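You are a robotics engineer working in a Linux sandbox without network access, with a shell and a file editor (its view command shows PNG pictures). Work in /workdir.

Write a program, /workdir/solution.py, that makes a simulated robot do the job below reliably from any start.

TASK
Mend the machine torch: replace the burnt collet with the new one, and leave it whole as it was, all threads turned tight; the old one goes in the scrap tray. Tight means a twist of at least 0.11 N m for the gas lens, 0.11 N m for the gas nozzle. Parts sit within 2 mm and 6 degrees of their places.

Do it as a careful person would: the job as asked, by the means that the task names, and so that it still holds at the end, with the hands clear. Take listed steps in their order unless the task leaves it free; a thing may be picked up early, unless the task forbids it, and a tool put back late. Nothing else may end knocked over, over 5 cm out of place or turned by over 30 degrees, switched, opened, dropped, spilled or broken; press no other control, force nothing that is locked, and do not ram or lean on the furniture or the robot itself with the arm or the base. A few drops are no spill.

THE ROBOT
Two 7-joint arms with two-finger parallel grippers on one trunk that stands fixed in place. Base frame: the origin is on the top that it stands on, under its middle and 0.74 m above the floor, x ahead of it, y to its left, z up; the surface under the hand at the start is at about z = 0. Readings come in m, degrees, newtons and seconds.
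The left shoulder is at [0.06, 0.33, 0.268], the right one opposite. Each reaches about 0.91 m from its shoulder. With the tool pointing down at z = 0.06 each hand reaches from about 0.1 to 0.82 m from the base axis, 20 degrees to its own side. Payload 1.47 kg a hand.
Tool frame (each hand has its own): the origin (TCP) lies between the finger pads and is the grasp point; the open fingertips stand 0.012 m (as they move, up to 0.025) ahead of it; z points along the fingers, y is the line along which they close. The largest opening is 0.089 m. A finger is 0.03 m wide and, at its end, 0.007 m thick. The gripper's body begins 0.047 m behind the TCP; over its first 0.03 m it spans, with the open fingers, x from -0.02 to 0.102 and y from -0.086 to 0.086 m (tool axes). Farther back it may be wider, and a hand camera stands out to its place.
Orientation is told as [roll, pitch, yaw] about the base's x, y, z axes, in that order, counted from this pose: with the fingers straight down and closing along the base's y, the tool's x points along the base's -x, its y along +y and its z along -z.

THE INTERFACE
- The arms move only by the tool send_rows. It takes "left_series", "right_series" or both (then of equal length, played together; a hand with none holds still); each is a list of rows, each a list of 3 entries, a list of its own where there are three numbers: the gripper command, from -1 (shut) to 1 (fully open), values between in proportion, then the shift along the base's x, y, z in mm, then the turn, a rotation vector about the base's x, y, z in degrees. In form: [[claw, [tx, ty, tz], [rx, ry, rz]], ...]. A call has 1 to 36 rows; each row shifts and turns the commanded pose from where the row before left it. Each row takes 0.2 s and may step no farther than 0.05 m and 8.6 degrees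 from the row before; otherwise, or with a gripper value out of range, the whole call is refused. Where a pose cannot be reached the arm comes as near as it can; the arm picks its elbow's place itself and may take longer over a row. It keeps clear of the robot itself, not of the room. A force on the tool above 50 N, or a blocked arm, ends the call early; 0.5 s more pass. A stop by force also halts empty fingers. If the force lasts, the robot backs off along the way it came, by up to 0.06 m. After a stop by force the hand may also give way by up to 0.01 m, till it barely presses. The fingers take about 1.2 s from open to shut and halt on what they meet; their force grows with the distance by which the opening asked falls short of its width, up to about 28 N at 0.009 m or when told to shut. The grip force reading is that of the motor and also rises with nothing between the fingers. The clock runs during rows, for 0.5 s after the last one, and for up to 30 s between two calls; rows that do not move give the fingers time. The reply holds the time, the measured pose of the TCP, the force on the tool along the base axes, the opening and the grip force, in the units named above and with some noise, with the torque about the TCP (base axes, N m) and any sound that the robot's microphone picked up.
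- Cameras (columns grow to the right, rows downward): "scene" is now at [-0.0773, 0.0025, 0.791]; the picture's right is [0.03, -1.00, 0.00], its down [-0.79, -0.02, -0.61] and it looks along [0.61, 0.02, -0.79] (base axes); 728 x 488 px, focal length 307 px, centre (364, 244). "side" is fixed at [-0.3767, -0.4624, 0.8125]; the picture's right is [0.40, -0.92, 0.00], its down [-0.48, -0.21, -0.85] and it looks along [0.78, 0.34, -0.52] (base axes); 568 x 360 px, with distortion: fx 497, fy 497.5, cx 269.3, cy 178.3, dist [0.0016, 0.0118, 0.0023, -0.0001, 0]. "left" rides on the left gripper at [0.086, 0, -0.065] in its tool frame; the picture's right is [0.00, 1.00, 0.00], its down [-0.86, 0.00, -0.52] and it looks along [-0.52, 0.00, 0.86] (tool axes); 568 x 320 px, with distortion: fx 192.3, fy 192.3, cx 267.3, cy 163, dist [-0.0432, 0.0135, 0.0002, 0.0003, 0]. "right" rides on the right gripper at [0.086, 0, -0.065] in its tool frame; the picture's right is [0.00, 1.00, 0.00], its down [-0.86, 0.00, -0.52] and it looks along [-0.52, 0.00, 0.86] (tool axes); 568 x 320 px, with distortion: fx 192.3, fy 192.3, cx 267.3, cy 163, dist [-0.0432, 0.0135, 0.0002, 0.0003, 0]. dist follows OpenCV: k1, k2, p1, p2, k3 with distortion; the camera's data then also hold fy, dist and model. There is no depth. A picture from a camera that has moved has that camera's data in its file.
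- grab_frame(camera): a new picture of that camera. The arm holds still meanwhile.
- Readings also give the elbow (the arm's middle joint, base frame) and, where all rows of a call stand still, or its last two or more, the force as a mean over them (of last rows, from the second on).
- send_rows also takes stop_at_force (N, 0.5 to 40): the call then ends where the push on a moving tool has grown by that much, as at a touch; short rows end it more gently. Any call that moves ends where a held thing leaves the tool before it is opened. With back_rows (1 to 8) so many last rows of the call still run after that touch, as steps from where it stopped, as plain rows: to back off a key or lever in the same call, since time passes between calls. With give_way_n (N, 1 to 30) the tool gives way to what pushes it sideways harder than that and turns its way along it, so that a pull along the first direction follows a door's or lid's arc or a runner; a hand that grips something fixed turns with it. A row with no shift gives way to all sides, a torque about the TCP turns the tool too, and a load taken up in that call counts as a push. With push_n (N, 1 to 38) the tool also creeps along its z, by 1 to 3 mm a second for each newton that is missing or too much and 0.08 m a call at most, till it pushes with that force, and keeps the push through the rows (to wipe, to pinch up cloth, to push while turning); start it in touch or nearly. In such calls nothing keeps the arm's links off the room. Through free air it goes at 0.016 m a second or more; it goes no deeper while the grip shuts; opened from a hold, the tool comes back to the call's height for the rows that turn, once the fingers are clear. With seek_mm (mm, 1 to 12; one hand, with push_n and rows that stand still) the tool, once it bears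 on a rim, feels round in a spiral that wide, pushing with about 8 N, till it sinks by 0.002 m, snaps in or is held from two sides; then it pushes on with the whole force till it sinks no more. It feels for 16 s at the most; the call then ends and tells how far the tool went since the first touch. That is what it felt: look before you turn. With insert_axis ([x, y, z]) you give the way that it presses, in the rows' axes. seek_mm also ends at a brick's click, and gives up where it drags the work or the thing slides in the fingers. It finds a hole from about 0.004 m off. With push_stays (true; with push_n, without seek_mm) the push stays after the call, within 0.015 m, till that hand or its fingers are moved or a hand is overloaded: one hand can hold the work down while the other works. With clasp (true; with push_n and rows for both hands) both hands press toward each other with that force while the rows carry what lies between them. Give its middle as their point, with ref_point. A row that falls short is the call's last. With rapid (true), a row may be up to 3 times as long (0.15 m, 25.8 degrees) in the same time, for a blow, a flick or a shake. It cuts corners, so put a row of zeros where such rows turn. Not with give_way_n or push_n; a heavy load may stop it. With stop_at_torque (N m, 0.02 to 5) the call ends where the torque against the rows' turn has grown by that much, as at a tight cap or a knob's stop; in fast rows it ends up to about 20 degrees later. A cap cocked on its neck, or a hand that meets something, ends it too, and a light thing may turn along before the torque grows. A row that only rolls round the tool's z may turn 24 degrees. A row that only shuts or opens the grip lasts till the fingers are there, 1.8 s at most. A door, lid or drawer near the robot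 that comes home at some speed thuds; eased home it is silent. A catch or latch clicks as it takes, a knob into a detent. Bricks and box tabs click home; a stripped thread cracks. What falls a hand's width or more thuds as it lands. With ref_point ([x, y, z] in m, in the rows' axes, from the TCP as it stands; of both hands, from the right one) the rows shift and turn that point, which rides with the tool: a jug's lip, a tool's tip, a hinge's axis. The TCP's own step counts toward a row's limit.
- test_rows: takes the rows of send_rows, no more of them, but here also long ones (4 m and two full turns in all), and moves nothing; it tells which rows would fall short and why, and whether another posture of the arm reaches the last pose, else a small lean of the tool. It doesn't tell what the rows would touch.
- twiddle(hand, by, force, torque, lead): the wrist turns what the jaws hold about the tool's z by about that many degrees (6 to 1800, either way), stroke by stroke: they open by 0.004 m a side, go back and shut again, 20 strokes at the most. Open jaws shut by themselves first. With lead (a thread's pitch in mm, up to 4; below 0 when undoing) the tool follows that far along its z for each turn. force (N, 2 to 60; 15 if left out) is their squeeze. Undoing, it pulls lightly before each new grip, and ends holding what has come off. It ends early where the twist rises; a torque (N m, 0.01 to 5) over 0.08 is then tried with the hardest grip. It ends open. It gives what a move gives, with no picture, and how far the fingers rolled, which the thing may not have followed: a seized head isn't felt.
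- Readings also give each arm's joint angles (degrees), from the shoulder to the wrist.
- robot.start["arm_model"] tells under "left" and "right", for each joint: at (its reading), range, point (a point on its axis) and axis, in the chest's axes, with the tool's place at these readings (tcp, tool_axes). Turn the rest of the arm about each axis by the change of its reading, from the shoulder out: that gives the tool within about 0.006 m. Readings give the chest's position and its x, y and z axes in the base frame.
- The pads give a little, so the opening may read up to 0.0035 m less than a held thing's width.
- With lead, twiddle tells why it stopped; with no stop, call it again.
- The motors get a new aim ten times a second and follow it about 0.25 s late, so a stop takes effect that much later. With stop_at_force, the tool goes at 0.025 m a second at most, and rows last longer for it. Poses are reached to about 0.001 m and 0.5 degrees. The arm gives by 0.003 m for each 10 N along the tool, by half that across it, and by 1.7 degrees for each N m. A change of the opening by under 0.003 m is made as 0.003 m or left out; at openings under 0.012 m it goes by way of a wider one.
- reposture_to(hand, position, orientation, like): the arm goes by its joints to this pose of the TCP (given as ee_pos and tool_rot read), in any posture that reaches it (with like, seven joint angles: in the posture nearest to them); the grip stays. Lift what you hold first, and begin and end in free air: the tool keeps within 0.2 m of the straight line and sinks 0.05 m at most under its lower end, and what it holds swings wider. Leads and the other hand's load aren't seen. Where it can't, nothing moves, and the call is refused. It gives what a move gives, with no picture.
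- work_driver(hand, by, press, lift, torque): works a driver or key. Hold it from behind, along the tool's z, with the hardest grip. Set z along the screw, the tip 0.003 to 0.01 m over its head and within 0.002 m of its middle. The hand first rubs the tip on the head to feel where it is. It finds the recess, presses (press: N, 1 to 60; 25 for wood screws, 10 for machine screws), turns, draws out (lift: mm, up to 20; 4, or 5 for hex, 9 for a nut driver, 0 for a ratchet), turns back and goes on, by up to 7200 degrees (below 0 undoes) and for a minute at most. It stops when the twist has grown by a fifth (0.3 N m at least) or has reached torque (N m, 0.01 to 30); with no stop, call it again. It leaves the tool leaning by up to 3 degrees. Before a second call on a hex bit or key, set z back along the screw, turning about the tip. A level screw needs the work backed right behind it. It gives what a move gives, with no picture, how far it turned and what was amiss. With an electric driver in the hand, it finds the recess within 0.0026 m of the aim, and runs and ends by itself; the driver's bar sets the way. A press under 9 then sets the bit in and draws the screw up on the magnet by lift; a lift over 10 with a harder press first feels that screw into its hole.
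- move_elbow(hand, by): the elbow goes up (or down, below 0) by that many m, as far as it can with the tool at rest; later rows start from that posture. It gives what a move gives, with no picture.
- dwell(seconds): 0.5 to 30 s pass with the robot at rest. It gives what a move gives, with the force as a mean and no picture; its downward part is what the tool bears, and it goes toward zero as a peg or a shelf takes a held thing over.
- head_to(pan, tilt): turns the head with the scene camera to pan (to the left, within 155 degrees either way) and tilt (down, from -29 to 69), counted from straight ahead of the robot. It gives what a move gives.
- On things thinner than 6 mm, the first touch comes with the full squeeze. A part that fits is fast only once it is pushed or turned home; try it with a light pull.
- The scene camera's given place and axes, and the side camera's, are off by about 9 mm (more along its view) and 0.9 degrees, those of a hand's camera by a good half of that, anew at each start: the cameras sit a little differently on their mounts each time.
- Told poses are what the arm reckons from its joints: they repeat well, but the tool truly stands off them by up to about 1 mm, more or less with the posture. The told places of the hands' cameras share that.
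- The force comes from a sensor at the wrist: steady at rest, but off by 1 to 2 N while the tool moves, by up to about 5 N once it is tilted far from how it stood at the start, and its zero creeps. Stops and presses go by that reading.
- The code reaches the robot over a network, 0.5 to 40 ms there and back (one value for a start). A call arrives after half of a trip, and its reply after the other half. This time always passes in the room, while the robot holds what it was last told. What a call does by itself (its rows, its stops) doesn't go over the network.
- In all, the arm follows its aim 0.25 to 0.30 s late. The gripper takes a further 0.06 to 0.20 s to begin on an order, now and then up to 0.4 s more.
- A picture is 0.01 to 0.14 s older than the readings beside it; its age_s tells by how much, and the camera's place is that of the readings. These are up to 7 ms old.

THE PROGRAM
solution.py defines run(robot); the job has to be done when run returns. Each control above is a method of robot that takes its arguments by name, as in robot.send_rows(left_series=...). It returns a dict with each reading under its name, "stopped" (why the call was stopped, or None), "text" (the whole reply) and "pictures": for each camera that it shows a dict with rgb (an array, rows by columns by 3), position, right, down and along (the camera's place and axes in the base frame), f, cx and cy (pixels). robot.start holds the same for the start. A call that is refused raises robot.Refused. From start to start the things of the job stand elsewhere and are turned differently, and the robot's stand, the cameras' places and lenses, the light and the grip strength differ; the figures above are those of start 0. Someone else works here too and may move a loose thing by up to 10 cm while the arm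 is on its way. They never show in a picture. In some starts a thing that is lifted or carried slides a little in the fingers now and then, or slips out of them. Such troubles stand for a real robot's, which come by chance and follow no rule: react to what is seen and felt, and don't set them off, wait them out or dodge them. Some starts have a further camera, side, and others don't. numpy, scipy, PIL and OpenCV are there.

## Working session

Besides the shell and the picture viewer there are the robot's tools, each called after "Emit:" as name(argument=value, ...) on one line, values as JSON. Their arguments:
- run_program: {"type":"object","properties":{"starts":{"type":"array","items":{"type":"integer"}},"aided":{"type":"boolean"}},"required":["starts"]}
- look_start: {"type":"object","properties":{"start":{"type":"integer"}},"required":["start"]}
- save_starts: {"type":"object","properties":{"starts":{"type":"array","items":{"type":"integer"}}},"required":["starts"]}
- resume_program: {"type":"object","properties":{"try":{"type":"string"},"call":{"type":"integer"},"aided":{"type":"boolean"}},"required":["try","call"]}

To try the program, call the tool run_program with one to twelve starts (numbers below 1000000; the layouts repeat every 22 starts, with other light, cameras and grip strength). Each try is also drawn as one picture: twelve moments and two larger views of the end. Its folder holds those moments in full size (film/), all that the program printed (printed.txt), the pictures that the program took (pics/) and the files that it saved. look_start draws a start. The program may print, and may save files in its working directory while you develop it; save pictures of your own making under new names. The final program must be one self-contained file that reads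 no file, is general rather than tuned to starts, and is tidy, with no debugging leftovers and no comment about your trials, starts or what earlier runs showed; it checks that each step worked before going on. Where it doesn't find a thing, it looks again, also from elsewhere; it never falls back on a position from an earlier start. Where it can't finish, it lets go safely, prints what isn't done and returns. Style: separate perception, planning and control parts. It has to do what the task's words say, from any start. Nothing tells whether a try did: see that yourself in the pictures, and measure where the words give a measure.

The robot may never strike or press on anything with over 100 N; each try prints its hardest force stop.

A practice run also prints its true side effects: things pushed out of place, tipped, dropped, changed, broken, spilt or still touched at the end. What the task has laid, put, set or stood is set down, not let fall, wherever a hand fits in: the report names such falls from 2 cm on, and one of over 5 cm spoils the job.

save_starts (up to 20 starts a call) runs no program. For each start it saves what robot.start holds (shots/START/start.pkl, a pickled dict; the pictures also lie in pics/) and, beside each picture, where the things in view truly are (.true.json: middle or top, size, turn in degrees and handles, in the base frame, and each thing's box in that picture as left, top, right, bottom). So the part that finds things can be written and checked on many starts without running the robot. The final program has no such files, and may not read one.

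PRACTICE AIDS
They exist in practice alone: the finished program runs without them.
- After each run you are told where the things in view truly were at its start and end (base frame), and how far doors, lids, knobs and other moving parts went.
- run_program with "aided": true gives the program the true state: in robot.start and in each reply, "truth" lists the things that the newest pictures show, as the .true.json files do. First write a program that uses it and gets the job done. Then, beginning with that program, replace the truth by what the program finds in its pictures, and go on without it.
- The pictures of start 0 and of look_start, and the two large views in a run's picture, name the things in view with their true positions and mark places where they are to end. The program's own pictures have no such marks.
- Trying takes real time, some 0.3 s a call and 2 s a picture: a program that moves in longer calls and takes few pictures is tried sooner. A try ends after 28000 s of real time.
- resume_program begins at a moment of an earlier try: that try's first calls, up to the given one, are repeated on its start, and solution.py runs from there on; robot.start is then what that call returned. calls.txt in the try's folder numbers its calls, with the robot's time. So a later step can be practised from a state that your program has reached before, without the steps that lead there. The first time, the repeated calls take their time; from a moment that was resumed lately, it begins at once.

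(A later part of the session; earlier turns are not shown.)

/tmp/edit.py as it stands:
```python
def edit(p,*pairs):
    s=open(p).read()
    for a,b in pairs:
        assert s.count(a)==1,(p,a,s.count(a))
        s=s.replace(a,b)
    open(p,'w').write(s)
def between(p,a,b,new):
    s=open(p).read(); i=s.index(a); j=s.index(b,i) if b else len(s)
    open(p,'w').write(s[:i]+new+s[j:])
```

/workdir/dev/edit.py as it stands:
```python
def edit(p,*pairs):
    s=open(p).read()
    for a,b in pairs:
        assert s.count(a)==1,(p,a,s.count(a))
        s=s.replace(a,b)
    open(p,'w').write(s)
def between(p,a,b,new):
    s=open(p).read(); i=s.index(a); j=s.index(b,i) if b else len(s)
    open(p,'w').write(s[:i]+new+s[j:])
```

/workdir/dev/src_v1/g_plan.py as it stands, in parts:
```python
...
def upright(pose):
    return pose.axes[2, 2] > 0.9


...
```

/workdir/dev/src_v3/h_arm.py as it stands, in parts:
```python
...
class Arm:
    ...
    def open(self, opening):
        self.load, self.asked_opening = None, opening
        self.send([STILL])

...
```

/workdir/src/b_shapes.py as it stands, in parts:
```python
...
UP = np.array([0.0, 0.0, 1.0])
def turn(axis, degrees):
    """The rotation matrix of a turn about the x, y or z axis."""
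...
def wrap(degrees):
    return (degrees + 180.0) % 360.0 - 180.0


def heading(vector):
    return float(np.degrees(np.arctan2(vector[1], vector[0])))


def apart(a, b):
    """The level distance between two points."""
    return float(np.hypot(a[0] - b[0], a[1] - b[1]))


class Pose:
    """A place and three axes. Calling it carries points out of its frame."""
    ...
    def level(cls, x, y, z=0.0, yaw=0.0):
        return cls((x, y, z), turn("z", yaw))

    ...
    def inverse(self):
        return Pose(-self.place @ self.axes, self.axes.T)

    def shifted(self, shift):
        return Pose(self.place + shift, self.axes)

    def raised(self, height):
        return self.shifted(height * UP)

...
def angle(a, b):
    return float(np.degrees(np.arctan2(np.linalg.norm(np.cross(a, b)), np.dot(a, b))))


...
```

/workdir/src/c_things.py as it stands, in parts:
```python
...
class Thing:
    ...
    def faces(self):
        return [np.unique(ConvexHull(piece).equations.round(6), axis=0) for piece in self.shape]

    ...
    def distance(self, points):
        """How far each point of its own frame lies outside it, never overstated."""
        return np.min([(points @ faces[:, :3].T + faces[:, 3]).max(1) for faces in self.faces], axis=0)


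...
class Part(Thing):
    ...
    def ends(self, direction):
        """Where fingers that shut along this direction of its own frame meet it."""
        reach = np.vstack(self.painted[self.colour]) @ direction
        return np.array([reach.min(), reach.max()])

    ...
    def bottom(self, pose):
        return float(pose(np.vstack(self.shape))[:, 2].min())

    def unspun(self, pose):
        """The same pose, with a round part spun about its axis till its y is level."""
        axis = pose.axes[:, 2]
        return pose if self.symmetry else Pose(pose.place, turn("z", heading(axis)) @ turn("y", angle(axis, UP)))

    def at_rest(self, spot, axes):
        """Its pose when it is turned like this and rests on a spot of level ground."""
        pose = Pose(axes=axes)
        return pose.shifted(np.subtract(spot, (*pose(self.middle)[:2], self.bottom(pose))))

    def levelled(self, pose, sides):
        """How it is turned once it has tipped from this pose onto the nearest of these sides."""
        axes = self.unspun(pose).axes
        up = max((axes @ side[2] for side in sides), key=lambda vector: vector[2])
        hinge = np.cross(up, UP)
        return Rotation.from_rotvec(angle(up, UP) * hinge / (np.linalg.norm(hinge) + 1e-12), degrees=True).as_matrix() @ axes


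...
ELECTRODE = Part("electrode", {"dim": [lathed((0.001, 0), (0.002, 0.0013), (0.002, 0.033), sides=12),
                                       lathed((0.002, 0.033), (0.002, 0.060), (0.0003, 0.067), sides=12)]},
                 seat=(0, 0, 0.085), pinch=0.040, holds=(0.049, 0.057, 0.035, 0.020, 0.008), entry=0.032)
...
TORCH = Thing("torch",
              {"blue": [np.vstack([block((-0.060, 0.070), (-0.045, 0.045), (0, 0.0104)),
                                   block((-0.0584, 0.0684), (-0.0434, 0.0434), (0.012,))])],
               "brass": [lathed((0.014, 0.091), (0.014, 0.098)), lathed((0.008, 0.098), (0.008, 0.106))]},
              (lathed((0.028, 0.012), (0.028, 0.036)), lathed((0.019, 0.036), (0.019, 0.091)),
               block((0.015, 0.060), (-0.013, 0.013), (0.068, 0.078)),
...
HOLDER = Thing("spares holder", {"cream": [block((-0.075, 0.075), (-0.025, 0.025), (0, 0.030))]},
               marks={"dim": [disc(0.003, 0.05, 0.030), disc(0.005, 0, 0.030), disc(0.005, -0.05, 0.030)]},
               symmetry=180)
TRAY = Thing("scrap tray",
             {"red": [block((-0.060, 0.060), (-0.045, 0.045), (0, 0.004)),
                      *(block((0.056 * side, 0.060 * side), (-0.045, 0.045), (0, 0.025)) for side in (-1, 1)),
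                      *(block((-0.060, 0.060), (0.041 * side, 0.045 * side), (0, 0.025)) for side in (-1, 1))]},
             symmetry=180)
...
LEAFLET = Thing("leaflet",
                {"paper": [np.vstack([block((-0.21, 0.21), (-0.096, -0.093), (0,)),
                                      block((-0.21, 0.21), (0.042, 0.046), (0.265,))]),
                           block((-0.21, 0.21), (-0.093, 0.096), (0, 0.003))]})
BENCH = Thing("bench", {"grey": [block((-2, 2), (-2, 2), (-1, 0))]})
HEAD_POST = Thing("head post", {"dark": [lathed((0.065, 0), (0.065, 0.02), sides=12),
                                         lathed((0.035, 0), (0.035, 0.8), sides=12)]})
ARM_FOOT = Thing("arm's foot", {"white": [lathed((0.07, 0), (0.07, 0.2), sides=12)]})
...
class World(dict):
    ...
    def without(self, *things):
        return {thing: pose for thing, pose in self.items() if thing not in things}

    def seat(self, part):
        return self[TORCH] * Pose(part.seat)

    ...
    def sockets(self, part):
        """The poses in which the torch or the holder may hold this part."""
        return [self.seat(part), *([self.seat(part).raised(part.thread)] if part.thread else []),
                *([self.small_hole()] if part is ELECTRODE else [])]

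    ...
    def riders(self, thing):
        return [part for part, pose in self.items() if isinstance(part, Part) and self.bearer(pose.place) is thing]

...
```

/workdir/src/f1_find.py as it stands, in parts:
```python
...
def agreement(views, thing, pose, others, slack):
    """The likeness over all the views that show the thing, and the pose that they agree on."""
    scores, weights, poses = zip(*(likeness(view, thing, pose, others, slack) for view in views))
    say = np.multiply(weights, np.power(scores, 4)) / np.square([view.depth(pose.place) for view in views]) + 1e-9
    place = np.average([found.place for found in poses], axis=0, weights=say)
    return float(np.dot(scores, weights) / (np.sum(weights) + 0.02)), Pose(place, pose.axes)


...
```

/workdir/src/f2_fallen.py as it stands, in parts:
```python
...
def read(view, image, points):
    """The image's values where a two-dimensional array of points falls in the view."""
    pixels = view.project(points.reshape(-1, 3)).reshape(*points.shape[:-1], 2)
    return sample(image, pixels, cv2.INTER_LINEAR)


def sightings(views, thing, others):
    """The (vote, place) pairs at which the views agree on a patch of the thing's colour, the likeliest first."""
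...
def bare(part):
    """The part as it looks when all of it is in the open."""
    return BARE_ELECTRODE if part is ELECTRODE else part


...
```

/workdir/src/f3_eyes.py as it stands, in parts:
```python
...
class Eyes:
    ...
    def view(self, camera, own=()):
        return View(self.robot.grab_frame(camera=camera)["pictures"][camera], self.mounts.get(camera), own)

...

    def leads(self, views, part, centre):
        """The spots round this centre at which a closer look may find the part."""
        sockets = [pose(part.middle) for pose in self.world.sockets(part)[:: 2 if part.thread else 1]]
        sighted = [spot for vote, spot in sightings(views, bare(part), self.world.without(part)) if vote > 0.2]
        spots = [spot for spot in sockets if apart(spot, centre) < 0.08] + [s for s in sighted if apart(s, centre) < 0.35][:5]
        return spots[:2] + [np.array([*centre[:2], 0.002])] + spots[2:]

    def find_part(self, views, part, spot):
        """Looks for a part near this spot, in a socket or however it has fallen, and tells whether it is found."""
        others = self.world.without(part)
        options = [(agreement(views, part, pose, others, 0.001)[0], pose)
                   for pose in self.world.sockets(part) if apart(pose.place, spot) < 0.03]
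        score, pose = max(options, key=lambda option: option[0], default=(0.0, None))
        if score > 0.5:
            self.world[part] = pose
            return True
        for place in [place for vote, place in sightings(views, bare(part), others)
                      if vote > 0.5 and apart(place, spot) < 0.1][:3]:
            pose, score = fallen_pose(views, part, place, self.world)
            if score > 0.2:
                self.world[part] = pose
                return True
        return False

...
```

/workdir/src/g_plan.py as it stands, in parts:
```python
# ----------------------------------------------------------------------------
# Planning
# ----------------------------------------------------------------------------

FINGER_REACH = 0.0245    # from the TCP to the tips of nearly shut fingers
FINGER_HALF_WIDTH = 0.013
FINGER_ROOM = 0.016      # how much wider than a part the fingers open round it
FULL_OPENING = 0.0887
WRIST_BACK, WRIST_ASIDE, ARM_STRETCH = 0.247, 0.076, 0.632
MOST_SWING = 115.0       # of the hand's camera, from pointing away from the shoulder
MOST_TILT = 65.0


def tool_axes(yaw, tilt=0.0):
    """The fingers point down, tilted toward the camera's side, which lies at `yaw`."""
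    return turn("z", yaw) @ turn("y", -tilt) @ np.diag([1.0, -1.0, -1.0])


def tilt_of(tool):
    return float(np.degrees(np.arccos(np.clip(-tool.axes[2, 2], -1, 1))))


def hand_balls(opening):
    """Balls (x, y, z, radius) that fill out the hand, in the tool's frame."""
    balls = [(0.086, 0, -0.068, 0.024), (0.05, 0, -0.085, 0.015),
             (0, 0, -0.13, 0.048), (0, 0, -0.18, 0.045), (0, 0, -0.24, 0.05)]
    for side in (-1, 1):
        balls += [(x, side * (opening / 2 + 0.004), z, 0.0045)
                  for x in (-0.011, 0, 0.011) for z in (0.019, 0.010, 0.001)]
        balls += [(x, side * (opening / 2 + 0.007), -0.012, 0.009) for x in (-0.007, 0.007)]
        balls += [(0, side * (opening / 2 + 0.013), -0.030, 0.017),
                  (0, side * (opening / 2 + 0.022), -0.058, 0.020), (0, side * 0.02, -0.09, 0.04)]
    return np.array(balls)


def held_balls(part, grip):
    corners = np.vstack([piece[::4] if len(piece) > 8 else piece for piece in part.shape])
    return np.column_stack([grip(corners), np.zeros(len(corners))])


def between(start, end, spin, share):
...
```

```bash
cd /workdir && python3 - <<'E'
exec(open('/workdir/dev/edit.py').read())
between('src/f3_eyes.py','    def leads(','        for place in [place for vote','''    def leads(self, views, part, centre):
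        """The spots round this centre at which a closer look may find the part."""
        spots = [pose(part.middle) for pose in self.world.sockets(part) if apart(pose.place, centre) < 0.08]
        spots += [spot for vote, spot in sightings(views, bare(part), self.world.without(part))
                  if vote > 0.2 and apart(spot, centre) < 0.35][:5]
        return [*spots[:3], np.array([*centre[:2], 0.002]), *spots[3:]]

    def find_part(self, views, part, spot):
        """Looks for a part near this spot, in a socket or however it has fallen, and tells whether it is found."""
        others = self.world.without(part)
        options = [(agreement(views, part, pose, others, 0.002)[0], pose)
                   for pose in self.world.sockets(part) if apart(pose.place, spot) < 0.03]
        score, pose = max(options, key=lambda option: option[0], default=(0.0, None))
        if score > 0.35:
            self.world[part] = pose
            return True
''')
open('src/g_plan.py','w').write('''# ----------------------------------------------------------------------------
# Planning
# ----------------------------------------------------------------------------

FINGER_REACH = 0.0245    # from the TCP to the tips of nearly shut fingers
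FINGER_HALF_WIDTH = 0.013
FINGER_ROOM = 0.020      # how much wider than a part the fingers open round it
TIGHT_ROOM = 0.006       # the same, where other things leave no more
FULL_OPENING = 0.0887
UPPER_ARM, FOREARM, WRIST_BACK, WRIST_ASIDE, ARM_STRETCH = 0.298, 0.351, 0.247, 0.076, 0.632
MOST_SWING = 115.0       # of the hand's camera, from pointing away from the shoulder
MOST_TILT = 65.0
LEAST_BEND = 20.0        # of the wrist; a straighter one may flip over


def tool_axes(yaw, tilt=0.0):
    """The fingers point down, tilted toward the camera's side, which lies at `yaw`."""
    return turn("z", yaw) @ turn("y", -tilt) @ np.diag([1.0, -1.0, -1.0])


def tilt_of(tool):
    return float(np.degrees(np.arccos(np.clip(-tool.axes[2, 2], -1, 1))))


def tilt_cost(tilt):
    return (tilt / 12) ** 2 if tilt < MOST_TILT else np.inf


def tips_height(tool):
    return tool((0, 0, FINGER_REACH))[2] - FINGER_HALF_WIDTH * abs(tool.axes[2, 0])


def hovering(tool, height):
    """The pose from which open fingers come down to this one, square to their closing line, with tips this high."""
    way = UP - tool.axes[2, 1] * tool.axes[:, 1]
    return tool.shifted(max(height - tips_height(tool), 0) * way / way[2])


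def hand_balls(opening):
    """Balls (x, y, z, radius) that fill out the hand, in the tool's frame."""
    balls = [(0.086, 0, -0.068, 0.024), (0.05, 0, -0.085, 0.015),
             (0, 0, -0.13, 0.048), (0, 0, -0.18, 0.045), (0, 0, -0.24, 0.055)]
    for side in (-1, 1):
        balls += [(x, side * (opening / 2 + 0.004), z, 0.0045)
                  for x in (-0.011, 0, 0.011) for z in (0.019, 0.010, 0.001)]
        balls += [(x, side * (opening / 2 + 0.007), -0.012, 0.009) for x in (-0.007, 0.007)]
        balls += [(0, side * (opening / 2 + 0.013), -0.030, 0.017), (0, side * (opening / 2 + 0.022), -0.058, 0.020),
                  (0, side * 0.035, -0.068, 0.022), (0, side * 0.02, -0.09, 0.04)]
    return np.array(balls)


def held_balls(part, grip):
    corners = np.vstack([piece[::4] if len(piece) > 8 else piece for piece in part.shape])
    return np.column_stack([grip(corners), np.zeros(len(corners))])


def between(start, end, spin, share):
    """The pose part way along a straight move that turns by `spin` about the vertical."""
    rest = turn("z", -spin) @ end.axes @ start.axes.T
    lean = Rotation.from_rotvec(share * Rotation.from_matrix(rest).as_rotvec()).as_matrix()
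    return Pose(start.place + share * (end.place - start.place), turn("z", share * spin) @ lean @ start.axes)


def steps(start, end, spin, length, angle=8.0):
    """Poses evenly along a straight move, no farther apart than this; the last is its end."""
    rest = Rotation.from_matrix(turn("z", -spin) @ end.axes @ start.axes.T).magnitude()
    count = max(np.linalg.norm(end.place - start.place) / length, (abs(spin) + np.degrees(rest)) / angle, 1)
    count = int(np.ceil(count))
    return [between(start, end, spin, (k + 1) / count) for k in range(count)]


def rise(world, part, pose):
    """How far a part has to rise from this pose till it is free to move sideways."""
    bearer = world.bearer(pose.place)
    if world.socket(pose) is TORCH:
        return part.seat[2] + part.entry + 0.007 - pose.place[2]
    return max(0.015, bearer.height + 0.008 - part.bottom(pose)) if bearer in (HOLDER, TRAY) else 0.015


def resting(part, spot, attitudes):
    """The poses in which a part rests on a spot with one of these attitudes, whichever way it faces."""
    return [part.at_rest(spot, turn("z", yaw) @ axes) for axes in attitudes
            for yaw in range(0, 360 if part.symmetry or axes[2, 2] < 0.9 else 1, 30)]


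def upright_grasps(part, pose, exact):
    """Lists of the tool's poses for taking a standing part, each with a penalty. `exact` ones suit its seat."""
    for aside in (0,) if exact else (0, -0.009, 0.009):
        for tilt in (0,) if exact and part.thread else (0, 10, 20, 30, 40):
            tips = (0, 0, part.pinch + 0.005 * np.tan(np.radians(tilt)))
            yield 10 * (aside != 0), [pose * Pose(tips, tool_axes(yaw, tilt)) * Pose((aside, 0, -FINGER_REACH))
                                      for yaw in range(0, 360, 180 if part.symmetry else 15)]


def fallen_grasps(part, pose):
    """Lists of the tool's poses for taking a part that is not upright, each with one closing line and a penalty."""
    axes = part.unspun(pose).axes
    lines = [(axes @ turn("z", spin)[:, 1], part.holds, 0) for spin in range(0, 180, 90 if part.symmetry else 30)]
    if not part.symmetry and part is not ELECTRODE:
        lines.append((axes[:, 2], [part.height / 2], 3))
    most_slope = max(0.3, min(abs(line[2]) for line, *_ in lines))
    for bite, shallow in ((0.006, 0), (0.003, 3), (0.0, 6 if part is ELECTRODE else 20)):
        for line, holds, endwise in (entry for entry in lines if abs(entry[0][2]) <= most_slope):
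            down = line[2] * line - UP
            down /= np.linalg.norm(down)
            attitudes = [np.column_stack([np.cross(across, down), across, down]) @ turn("y", tilt)
                         for across in (line, -line) for tilt in (0, -20, 20, -35, 35, -45, 45, -55, 55)]
            for rank, hold in enumerate(holds):
                for aside in (0, bite - FINGER_HALF_WIDTH, FINGER_HALF_WIDTH - bite):
                    pad = Pose((aside, 0, FINGER_REACH - bite)).inverse()
                    yield (shallow + endwise + 50 * line[2] ** 2 + rank + (aside != 0),
                           [Pose(pose((0, 0, hold)), attitude) * pad for attitude in attitudes])


def grip_on(part, pose, tool):
    """The part's pose in the tool's frame once the fingers have shut on it and centred it."""
    grip = tool.inverse() * pose
    return Pose(grip.place * (1, 0, 1) - (0, part.ends(grip.axes[1]).mean(), 0), grip.axes)


def holding(part, grip, berth):
    """The tool's poses that hold a part at this berth. A round part may be spun about its axis."""
    if part.symmetry:
        spins = [0]
    else:
        spins = range(0, 360, 15) if upright(berth) else [heading(-berth.axes[2]) - heading(grip.axes[2])]
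    return [berth * Pose(axes=turn("z", spin)) * grip.inverse() for spin in spins]


@dataclass
class Grasp:
    cost: float = np.inf
    tool: Pose = None
    opening: float = 0.0


class Planner:
    """Chooses one arm's poses and ways among the things in `world` (thing: pose)."""

    def __init__(self, side, shoulders, world):
        self.side, self.world = side, world
        self.shoulder = shoulders[side]
        self.fixtures = [(HEAD_POST, Pose())] + [(ARM_FOOT, Pose.level(*at[:2], z)) for other, at in shoulders.items()
                                                 for z in ((0,) if other == side else (0, 0.15))]
        self.failed = []    # grasps that have not worked

    def bearing(self, place):
        return heading(place - self.shoulder)

    def swing(self, tool):
        return wrap(tool.yaw - self.bearing(tool.place))

    def wrist(self, tool):
        """Where the forearm ends."""
        along = tool.axes[:, 2]
        back = self.shoulder - tool.place
        inward = back - (back @ along) * along
        return tool.place - WRIST_BACK * along + WRIST_ASIDE * inward / np.linalg.norm(inward)

    def stretch(self, tool):
        """How far the arm's two long links have to span."""
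        return float(np.linalg.norm(self.wrist(tool) - self.shoulder))

    def bend(self, tool):
        """How much more steeply than the forearm the fingers point down, with the elbow up."""
        span, stretch = self.wrist(tool) - self.shoulder, self.stretch(tool)
        cosine = (stretch ** 2 + FOREARM ** 2 - UPPER_ARM ** 2) / (2 * stretch * FOREARM)
        outward = tool.axes[:, 2] @ turn("z", self.bearing(tool.place))[:, 0]
        return np.degrees(np.arctan2(-tool.axes[2, 2], outward) + np.arcsin(span[2] / stretch)
                          - np.arccos(np.clip(cosine, -1, 1)))

    def reaches(self, tool):
        return (apart(tool.place, self.shoulder) > 0.19 and self.stretch(tool) <= ARM_STRETCH
                and self.bend(tool) > LEAST_BEND)

    def gaps(self, tools, balls, skip=()):
        """For each pose, the room between the hand and forearm and each thing but those to skip."""
        centres = []
        for tool in tools:
            wrist = self.wrist(tool)
            forearm = wrist + np.outer((0, 0.14, 0.28, 0.42), self.shoulder + 0.2 * UP - wrist)
            centres.append(np.vstack([tool(balls[:, :3]), forearm]))
        centres, radii = np.vstack(centres), np.concatenate([balls[:, 3], np.full(4, 0.06)])
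        things = [item for item in self.world.items() if item[0] not in skip] + self.fixtures + [(BENCH, Pose())]
        return np.column_stack([(thing.distance(pose.inverse()(centres)).reshape(len(tools), -1) - radii).min(1)
                                - 0.01 * (thing is LEAFLET) for thing, pose in things])

    def costs(self, tools, opening, skip=(), lift=0.0):
        """How awkward each pose is, with room to rise from it; infinite if it can't be taken."""
        costs = np.full(len(tools), np.inf)
        fit = [k for k, tool in enumerate(tools) if tilt_of(tool) < MOST_TILT and abs(self.swing(tool)) <= MOST_SWING
               and self.reaches(tool) and self.reaches(tool.raised(lift))]
        if fit:
            gaps = self.gaps([tools[k].raised(h) for k in fit for h in (0, lift)], hand_balls(opening), skip)
            for k, gap in zip(fit, gaps.reshape(len(fit), 2, -1).min(1)):
                if gap.min() > 0.002:
                    costs[k] = (4 * (np.maximum(1 - gap[:-1] / 0.035, 0) ** 2).sum() + tilt_cost(tilt_of(tools[k]))
                                + 0.5 * (self.swing(tools[k]) / MOST_SWING) ** 2
                                + max(self.stretch(tools[k]) - 0.60, 0) / 0.04)
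        return costs

    def allows(self, tool, opening):
        return bool(np.isfinite(self.costs([tool], opening)[0]))

    def company(self, pose):
        """The things that the hand has to come close to for a part with this pose."""
        socket = self.world.socket(pose)
        return {socket, *self.world.riders(socket)} if socket else set()

    def placing(self, part, grip, berths):
        """The least cost of holding the part at one of these berths, and the tool's pose for it."""
        tools = [tool for berth in berths for tool in holding(part, grip, berth)]
        costs = self.costs(tools, part.span(grip.axes[1]) + FINGER_ROOM, {part, *self.company(berths[0])},
                           rise(self.world, part, berths[0]))
        return float(costs.min()), tools[int(np.argmin(costs))]

    def grasp(self, part, pose, berths, most=np.inf):
        """The best grasp, at less than the `most` cost, for taking the part from this pose to one of these berths."""
        if upright(pose):
            exact = TORCH in (self.world.socket(pose), self.world.socket(berths[0]))
            options, skip = list(upright_grasps(part, pose, exact)), {part, *self.company(pose)}
        else:
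            options, skip = list(fallen_grasps(part, pose)), {part} if pose is not self.world[part] else set()
        stands, best = all(map(upright, berths)), Grasp(most)
        for room, cramped in ((FINGER_ROOM, 0), (TIGHT_ROOM, 20)):
            for penalty, tools in options:
                opening, penalty = part.span(tools[0].axes[:, 1] @ pose.axes) + room, penalty + cramped
                tools = [tool for tool in tools if penalty + tilt_cost(tilt_of(tool))
                         + (tilt_cost(angle(tool.axes[:, 2], -pose.axes[:, 2])) if stands else 0) < best.cost]
                costs = self.costs(tools, opening, skip, rise(self.world, part, pose)) + penalty
                for cost, tool in sorted(zip(costs, tools), key=lambda option: option[0]):
                    cost += 10 * sum(np.linalg.norm(tool.place - other.place) < 0.005
                                     and np.trace(tool.axes.T @ other.axes) > 2.97 for other in self.failed)
                    if cost < best.cost:
                        cost += self.placing(part, grip_on(part, pose, tool), berths)[0]
                        best = Grasp(cost, tool, opening) if cost < best.cost else best
        return best if best.tool else Grasp()

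    def within_reach(self, tool):
        """This pose, drawn in toward the shoulder as far as it has to be."""
        inward = turn("z", self.bearing(tool.place)) @ (-0.005, 0, 0)
        while self.stretch(tool) > ARM_STRETCH and apart(tool.place, self.shoulder) > 0.3:
            tool = tool.shifted(inward)
        return tool

    def way(self, start, goal, swing, balls, skip=()):
        """Legs (pose, spin) up, across and down, no higher than keeps the hand clear. It turns with little tilt.

        `swing` is the camera's present swing, with the full turns that the wrist has made.
        """
        spin = wrap(self.bearing(goal.place) - self.bearing(start.place)) + self.swing(goal) - swing
        wanted = np.minimum(self.gaps([start, goal], balls, skip).min(0) - 0.003, 0.025)
        options = []
        for height in np.arange(min(start.place[2], goal.place[2]), 0.46, 0.03):
            first, last = (self.within_reach(end.raised(max(height - end.place[2], 0))) for end in (start, goal))
            legs = [(first, 0.0), (last, spin), (goal, 0.0)]
            if max(tilt_of(start), tilt_of(goal)) > 12 and abs(spin) > 20:
                second, third = (self.within_reach(Pose(end.place, tool_axes(end.yaw))) for end in (first, last))
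                legs[1:2] = [(second, 0.0), (third, spin), (last, 0.0)]
            tools = [tool for (begin, _), (end, turning) in zip([(start, 0.0), *legs], legs)
                     for tool in steps(begin, end, turning, 0.012)]
            options.append(((self.gaps(tools, balls, skip) - wanted).min(), legs))
            if options[-1][0] >= 0:
                break
        return max(options, key=lambda option: option[0])[1]

    def viewpoints(self, spot, height):
        """Poses, at least this high over a spot, from which the hand's camera looks at it from up to three sides."""
        poses = []
        for swing in (-95, 0, 95):
            axes = tool_axes(self.bearing(spot) + swing)
            wanted = [Pose(spot + z * UP + axes[:, 0] * (0.6 * z - 0.047), axes) for z in np.arange(height, 0.3, 0.03)]
            tools = [self.within_reach(tool) for tool in wanted]
            poses += [tool for tool, aim, cost in zip(tools, wanted, self.costs(tools, 0.05))
                      if cost < 6 and apart(tool.place, aim.place) < height][:1]
        return poses

    def rest_pose(self):
        """Out to its own side, clear of the work and of the scene camera's view."""
        bearing = 65.0 * np.sign(self.shoulder[1])
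        place = self.shoulder + turn("z", bearing) @ (0.33, 0, 0.15)
        return Pose(place, tool_axes(bearing - 90.0 * np.sign(bearing)))

    def free_spot(self, part):
        """A place near the torch where the part can stand, with room for the hand round it."""
        torch = self.world[TORCH]
        spots = torch([(x, y, 0) for x in np.arange(-0.14, 0.13, 0.02) for y in np.arange(-0.14, 0.15, 0.02)])
        room = np.min([thing.distance(pose.inverse()(spots + 0.005 * UP))
                       for thing, pose in [*self.world.items(), *self.fixtures] if thing is not part], axis=0)
        scores = [min(gap, 0.075) - 0.1 * apart(spot, torch.place)
                  - 2 * max(self.stretch(Pose(spot + 0.15 * UP, tool_axes(0))) - 0.59, 0)
                  - max(0.28 - apart(spot, self.shoulder), 0) - max(0.2 - apart(spot, (0, 0)), 0)
                  for spot, gap in zip(spots, room)]
        return spots[int(np.argmax(scores))]


def best_grasp(planners, part, pose, berths, most=np.inf):
    """The planner whose arm suits best for this move, and its grasp. The first planner is preferred."""
    first, best = planners[0], planners[0].grasp(part, pose, berths, most)
    other = planners[1].grasp(part, pose, berths, min(best.cost, most) - 3)
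    return (planners[1], replace(other, cost=other.cost + 3)) if other.tool else (first, best)


def stopover(planners, part, pose, berths):
    """A pose on the bench from which the part is more easily taken to these berths; None if there is no need."""
    least, stop = best_grasp(planners, part, pose, berths)[1].cost, None
    if least < 45 or (part is ELECTRODE and upright(pose)):
        return None
    attitudes = [np.eye(3)] if upright(pose) else [part.levelled(pose, [side]) for side in part.sides]
    attitudes = sorted(attitudes, key=lambda axes: -axes[2] @ pose.axes[2])[:2]
    for spot in {tuple(planner.free_spot(part)) for planner in planners}:
        for option in resting(part, spot, attitudes):
            cost = 5 + best_grasp(planners, part, option, berths, least - 5)[1].cost
            if cost < least:
                cost += best_grasp(planners, part, pose, [option], least - cost)[1].cost
                least, stop = (cost, option) if cost < least else (least, stop)
    return stop
''')
E
```

```text
(no output)
```

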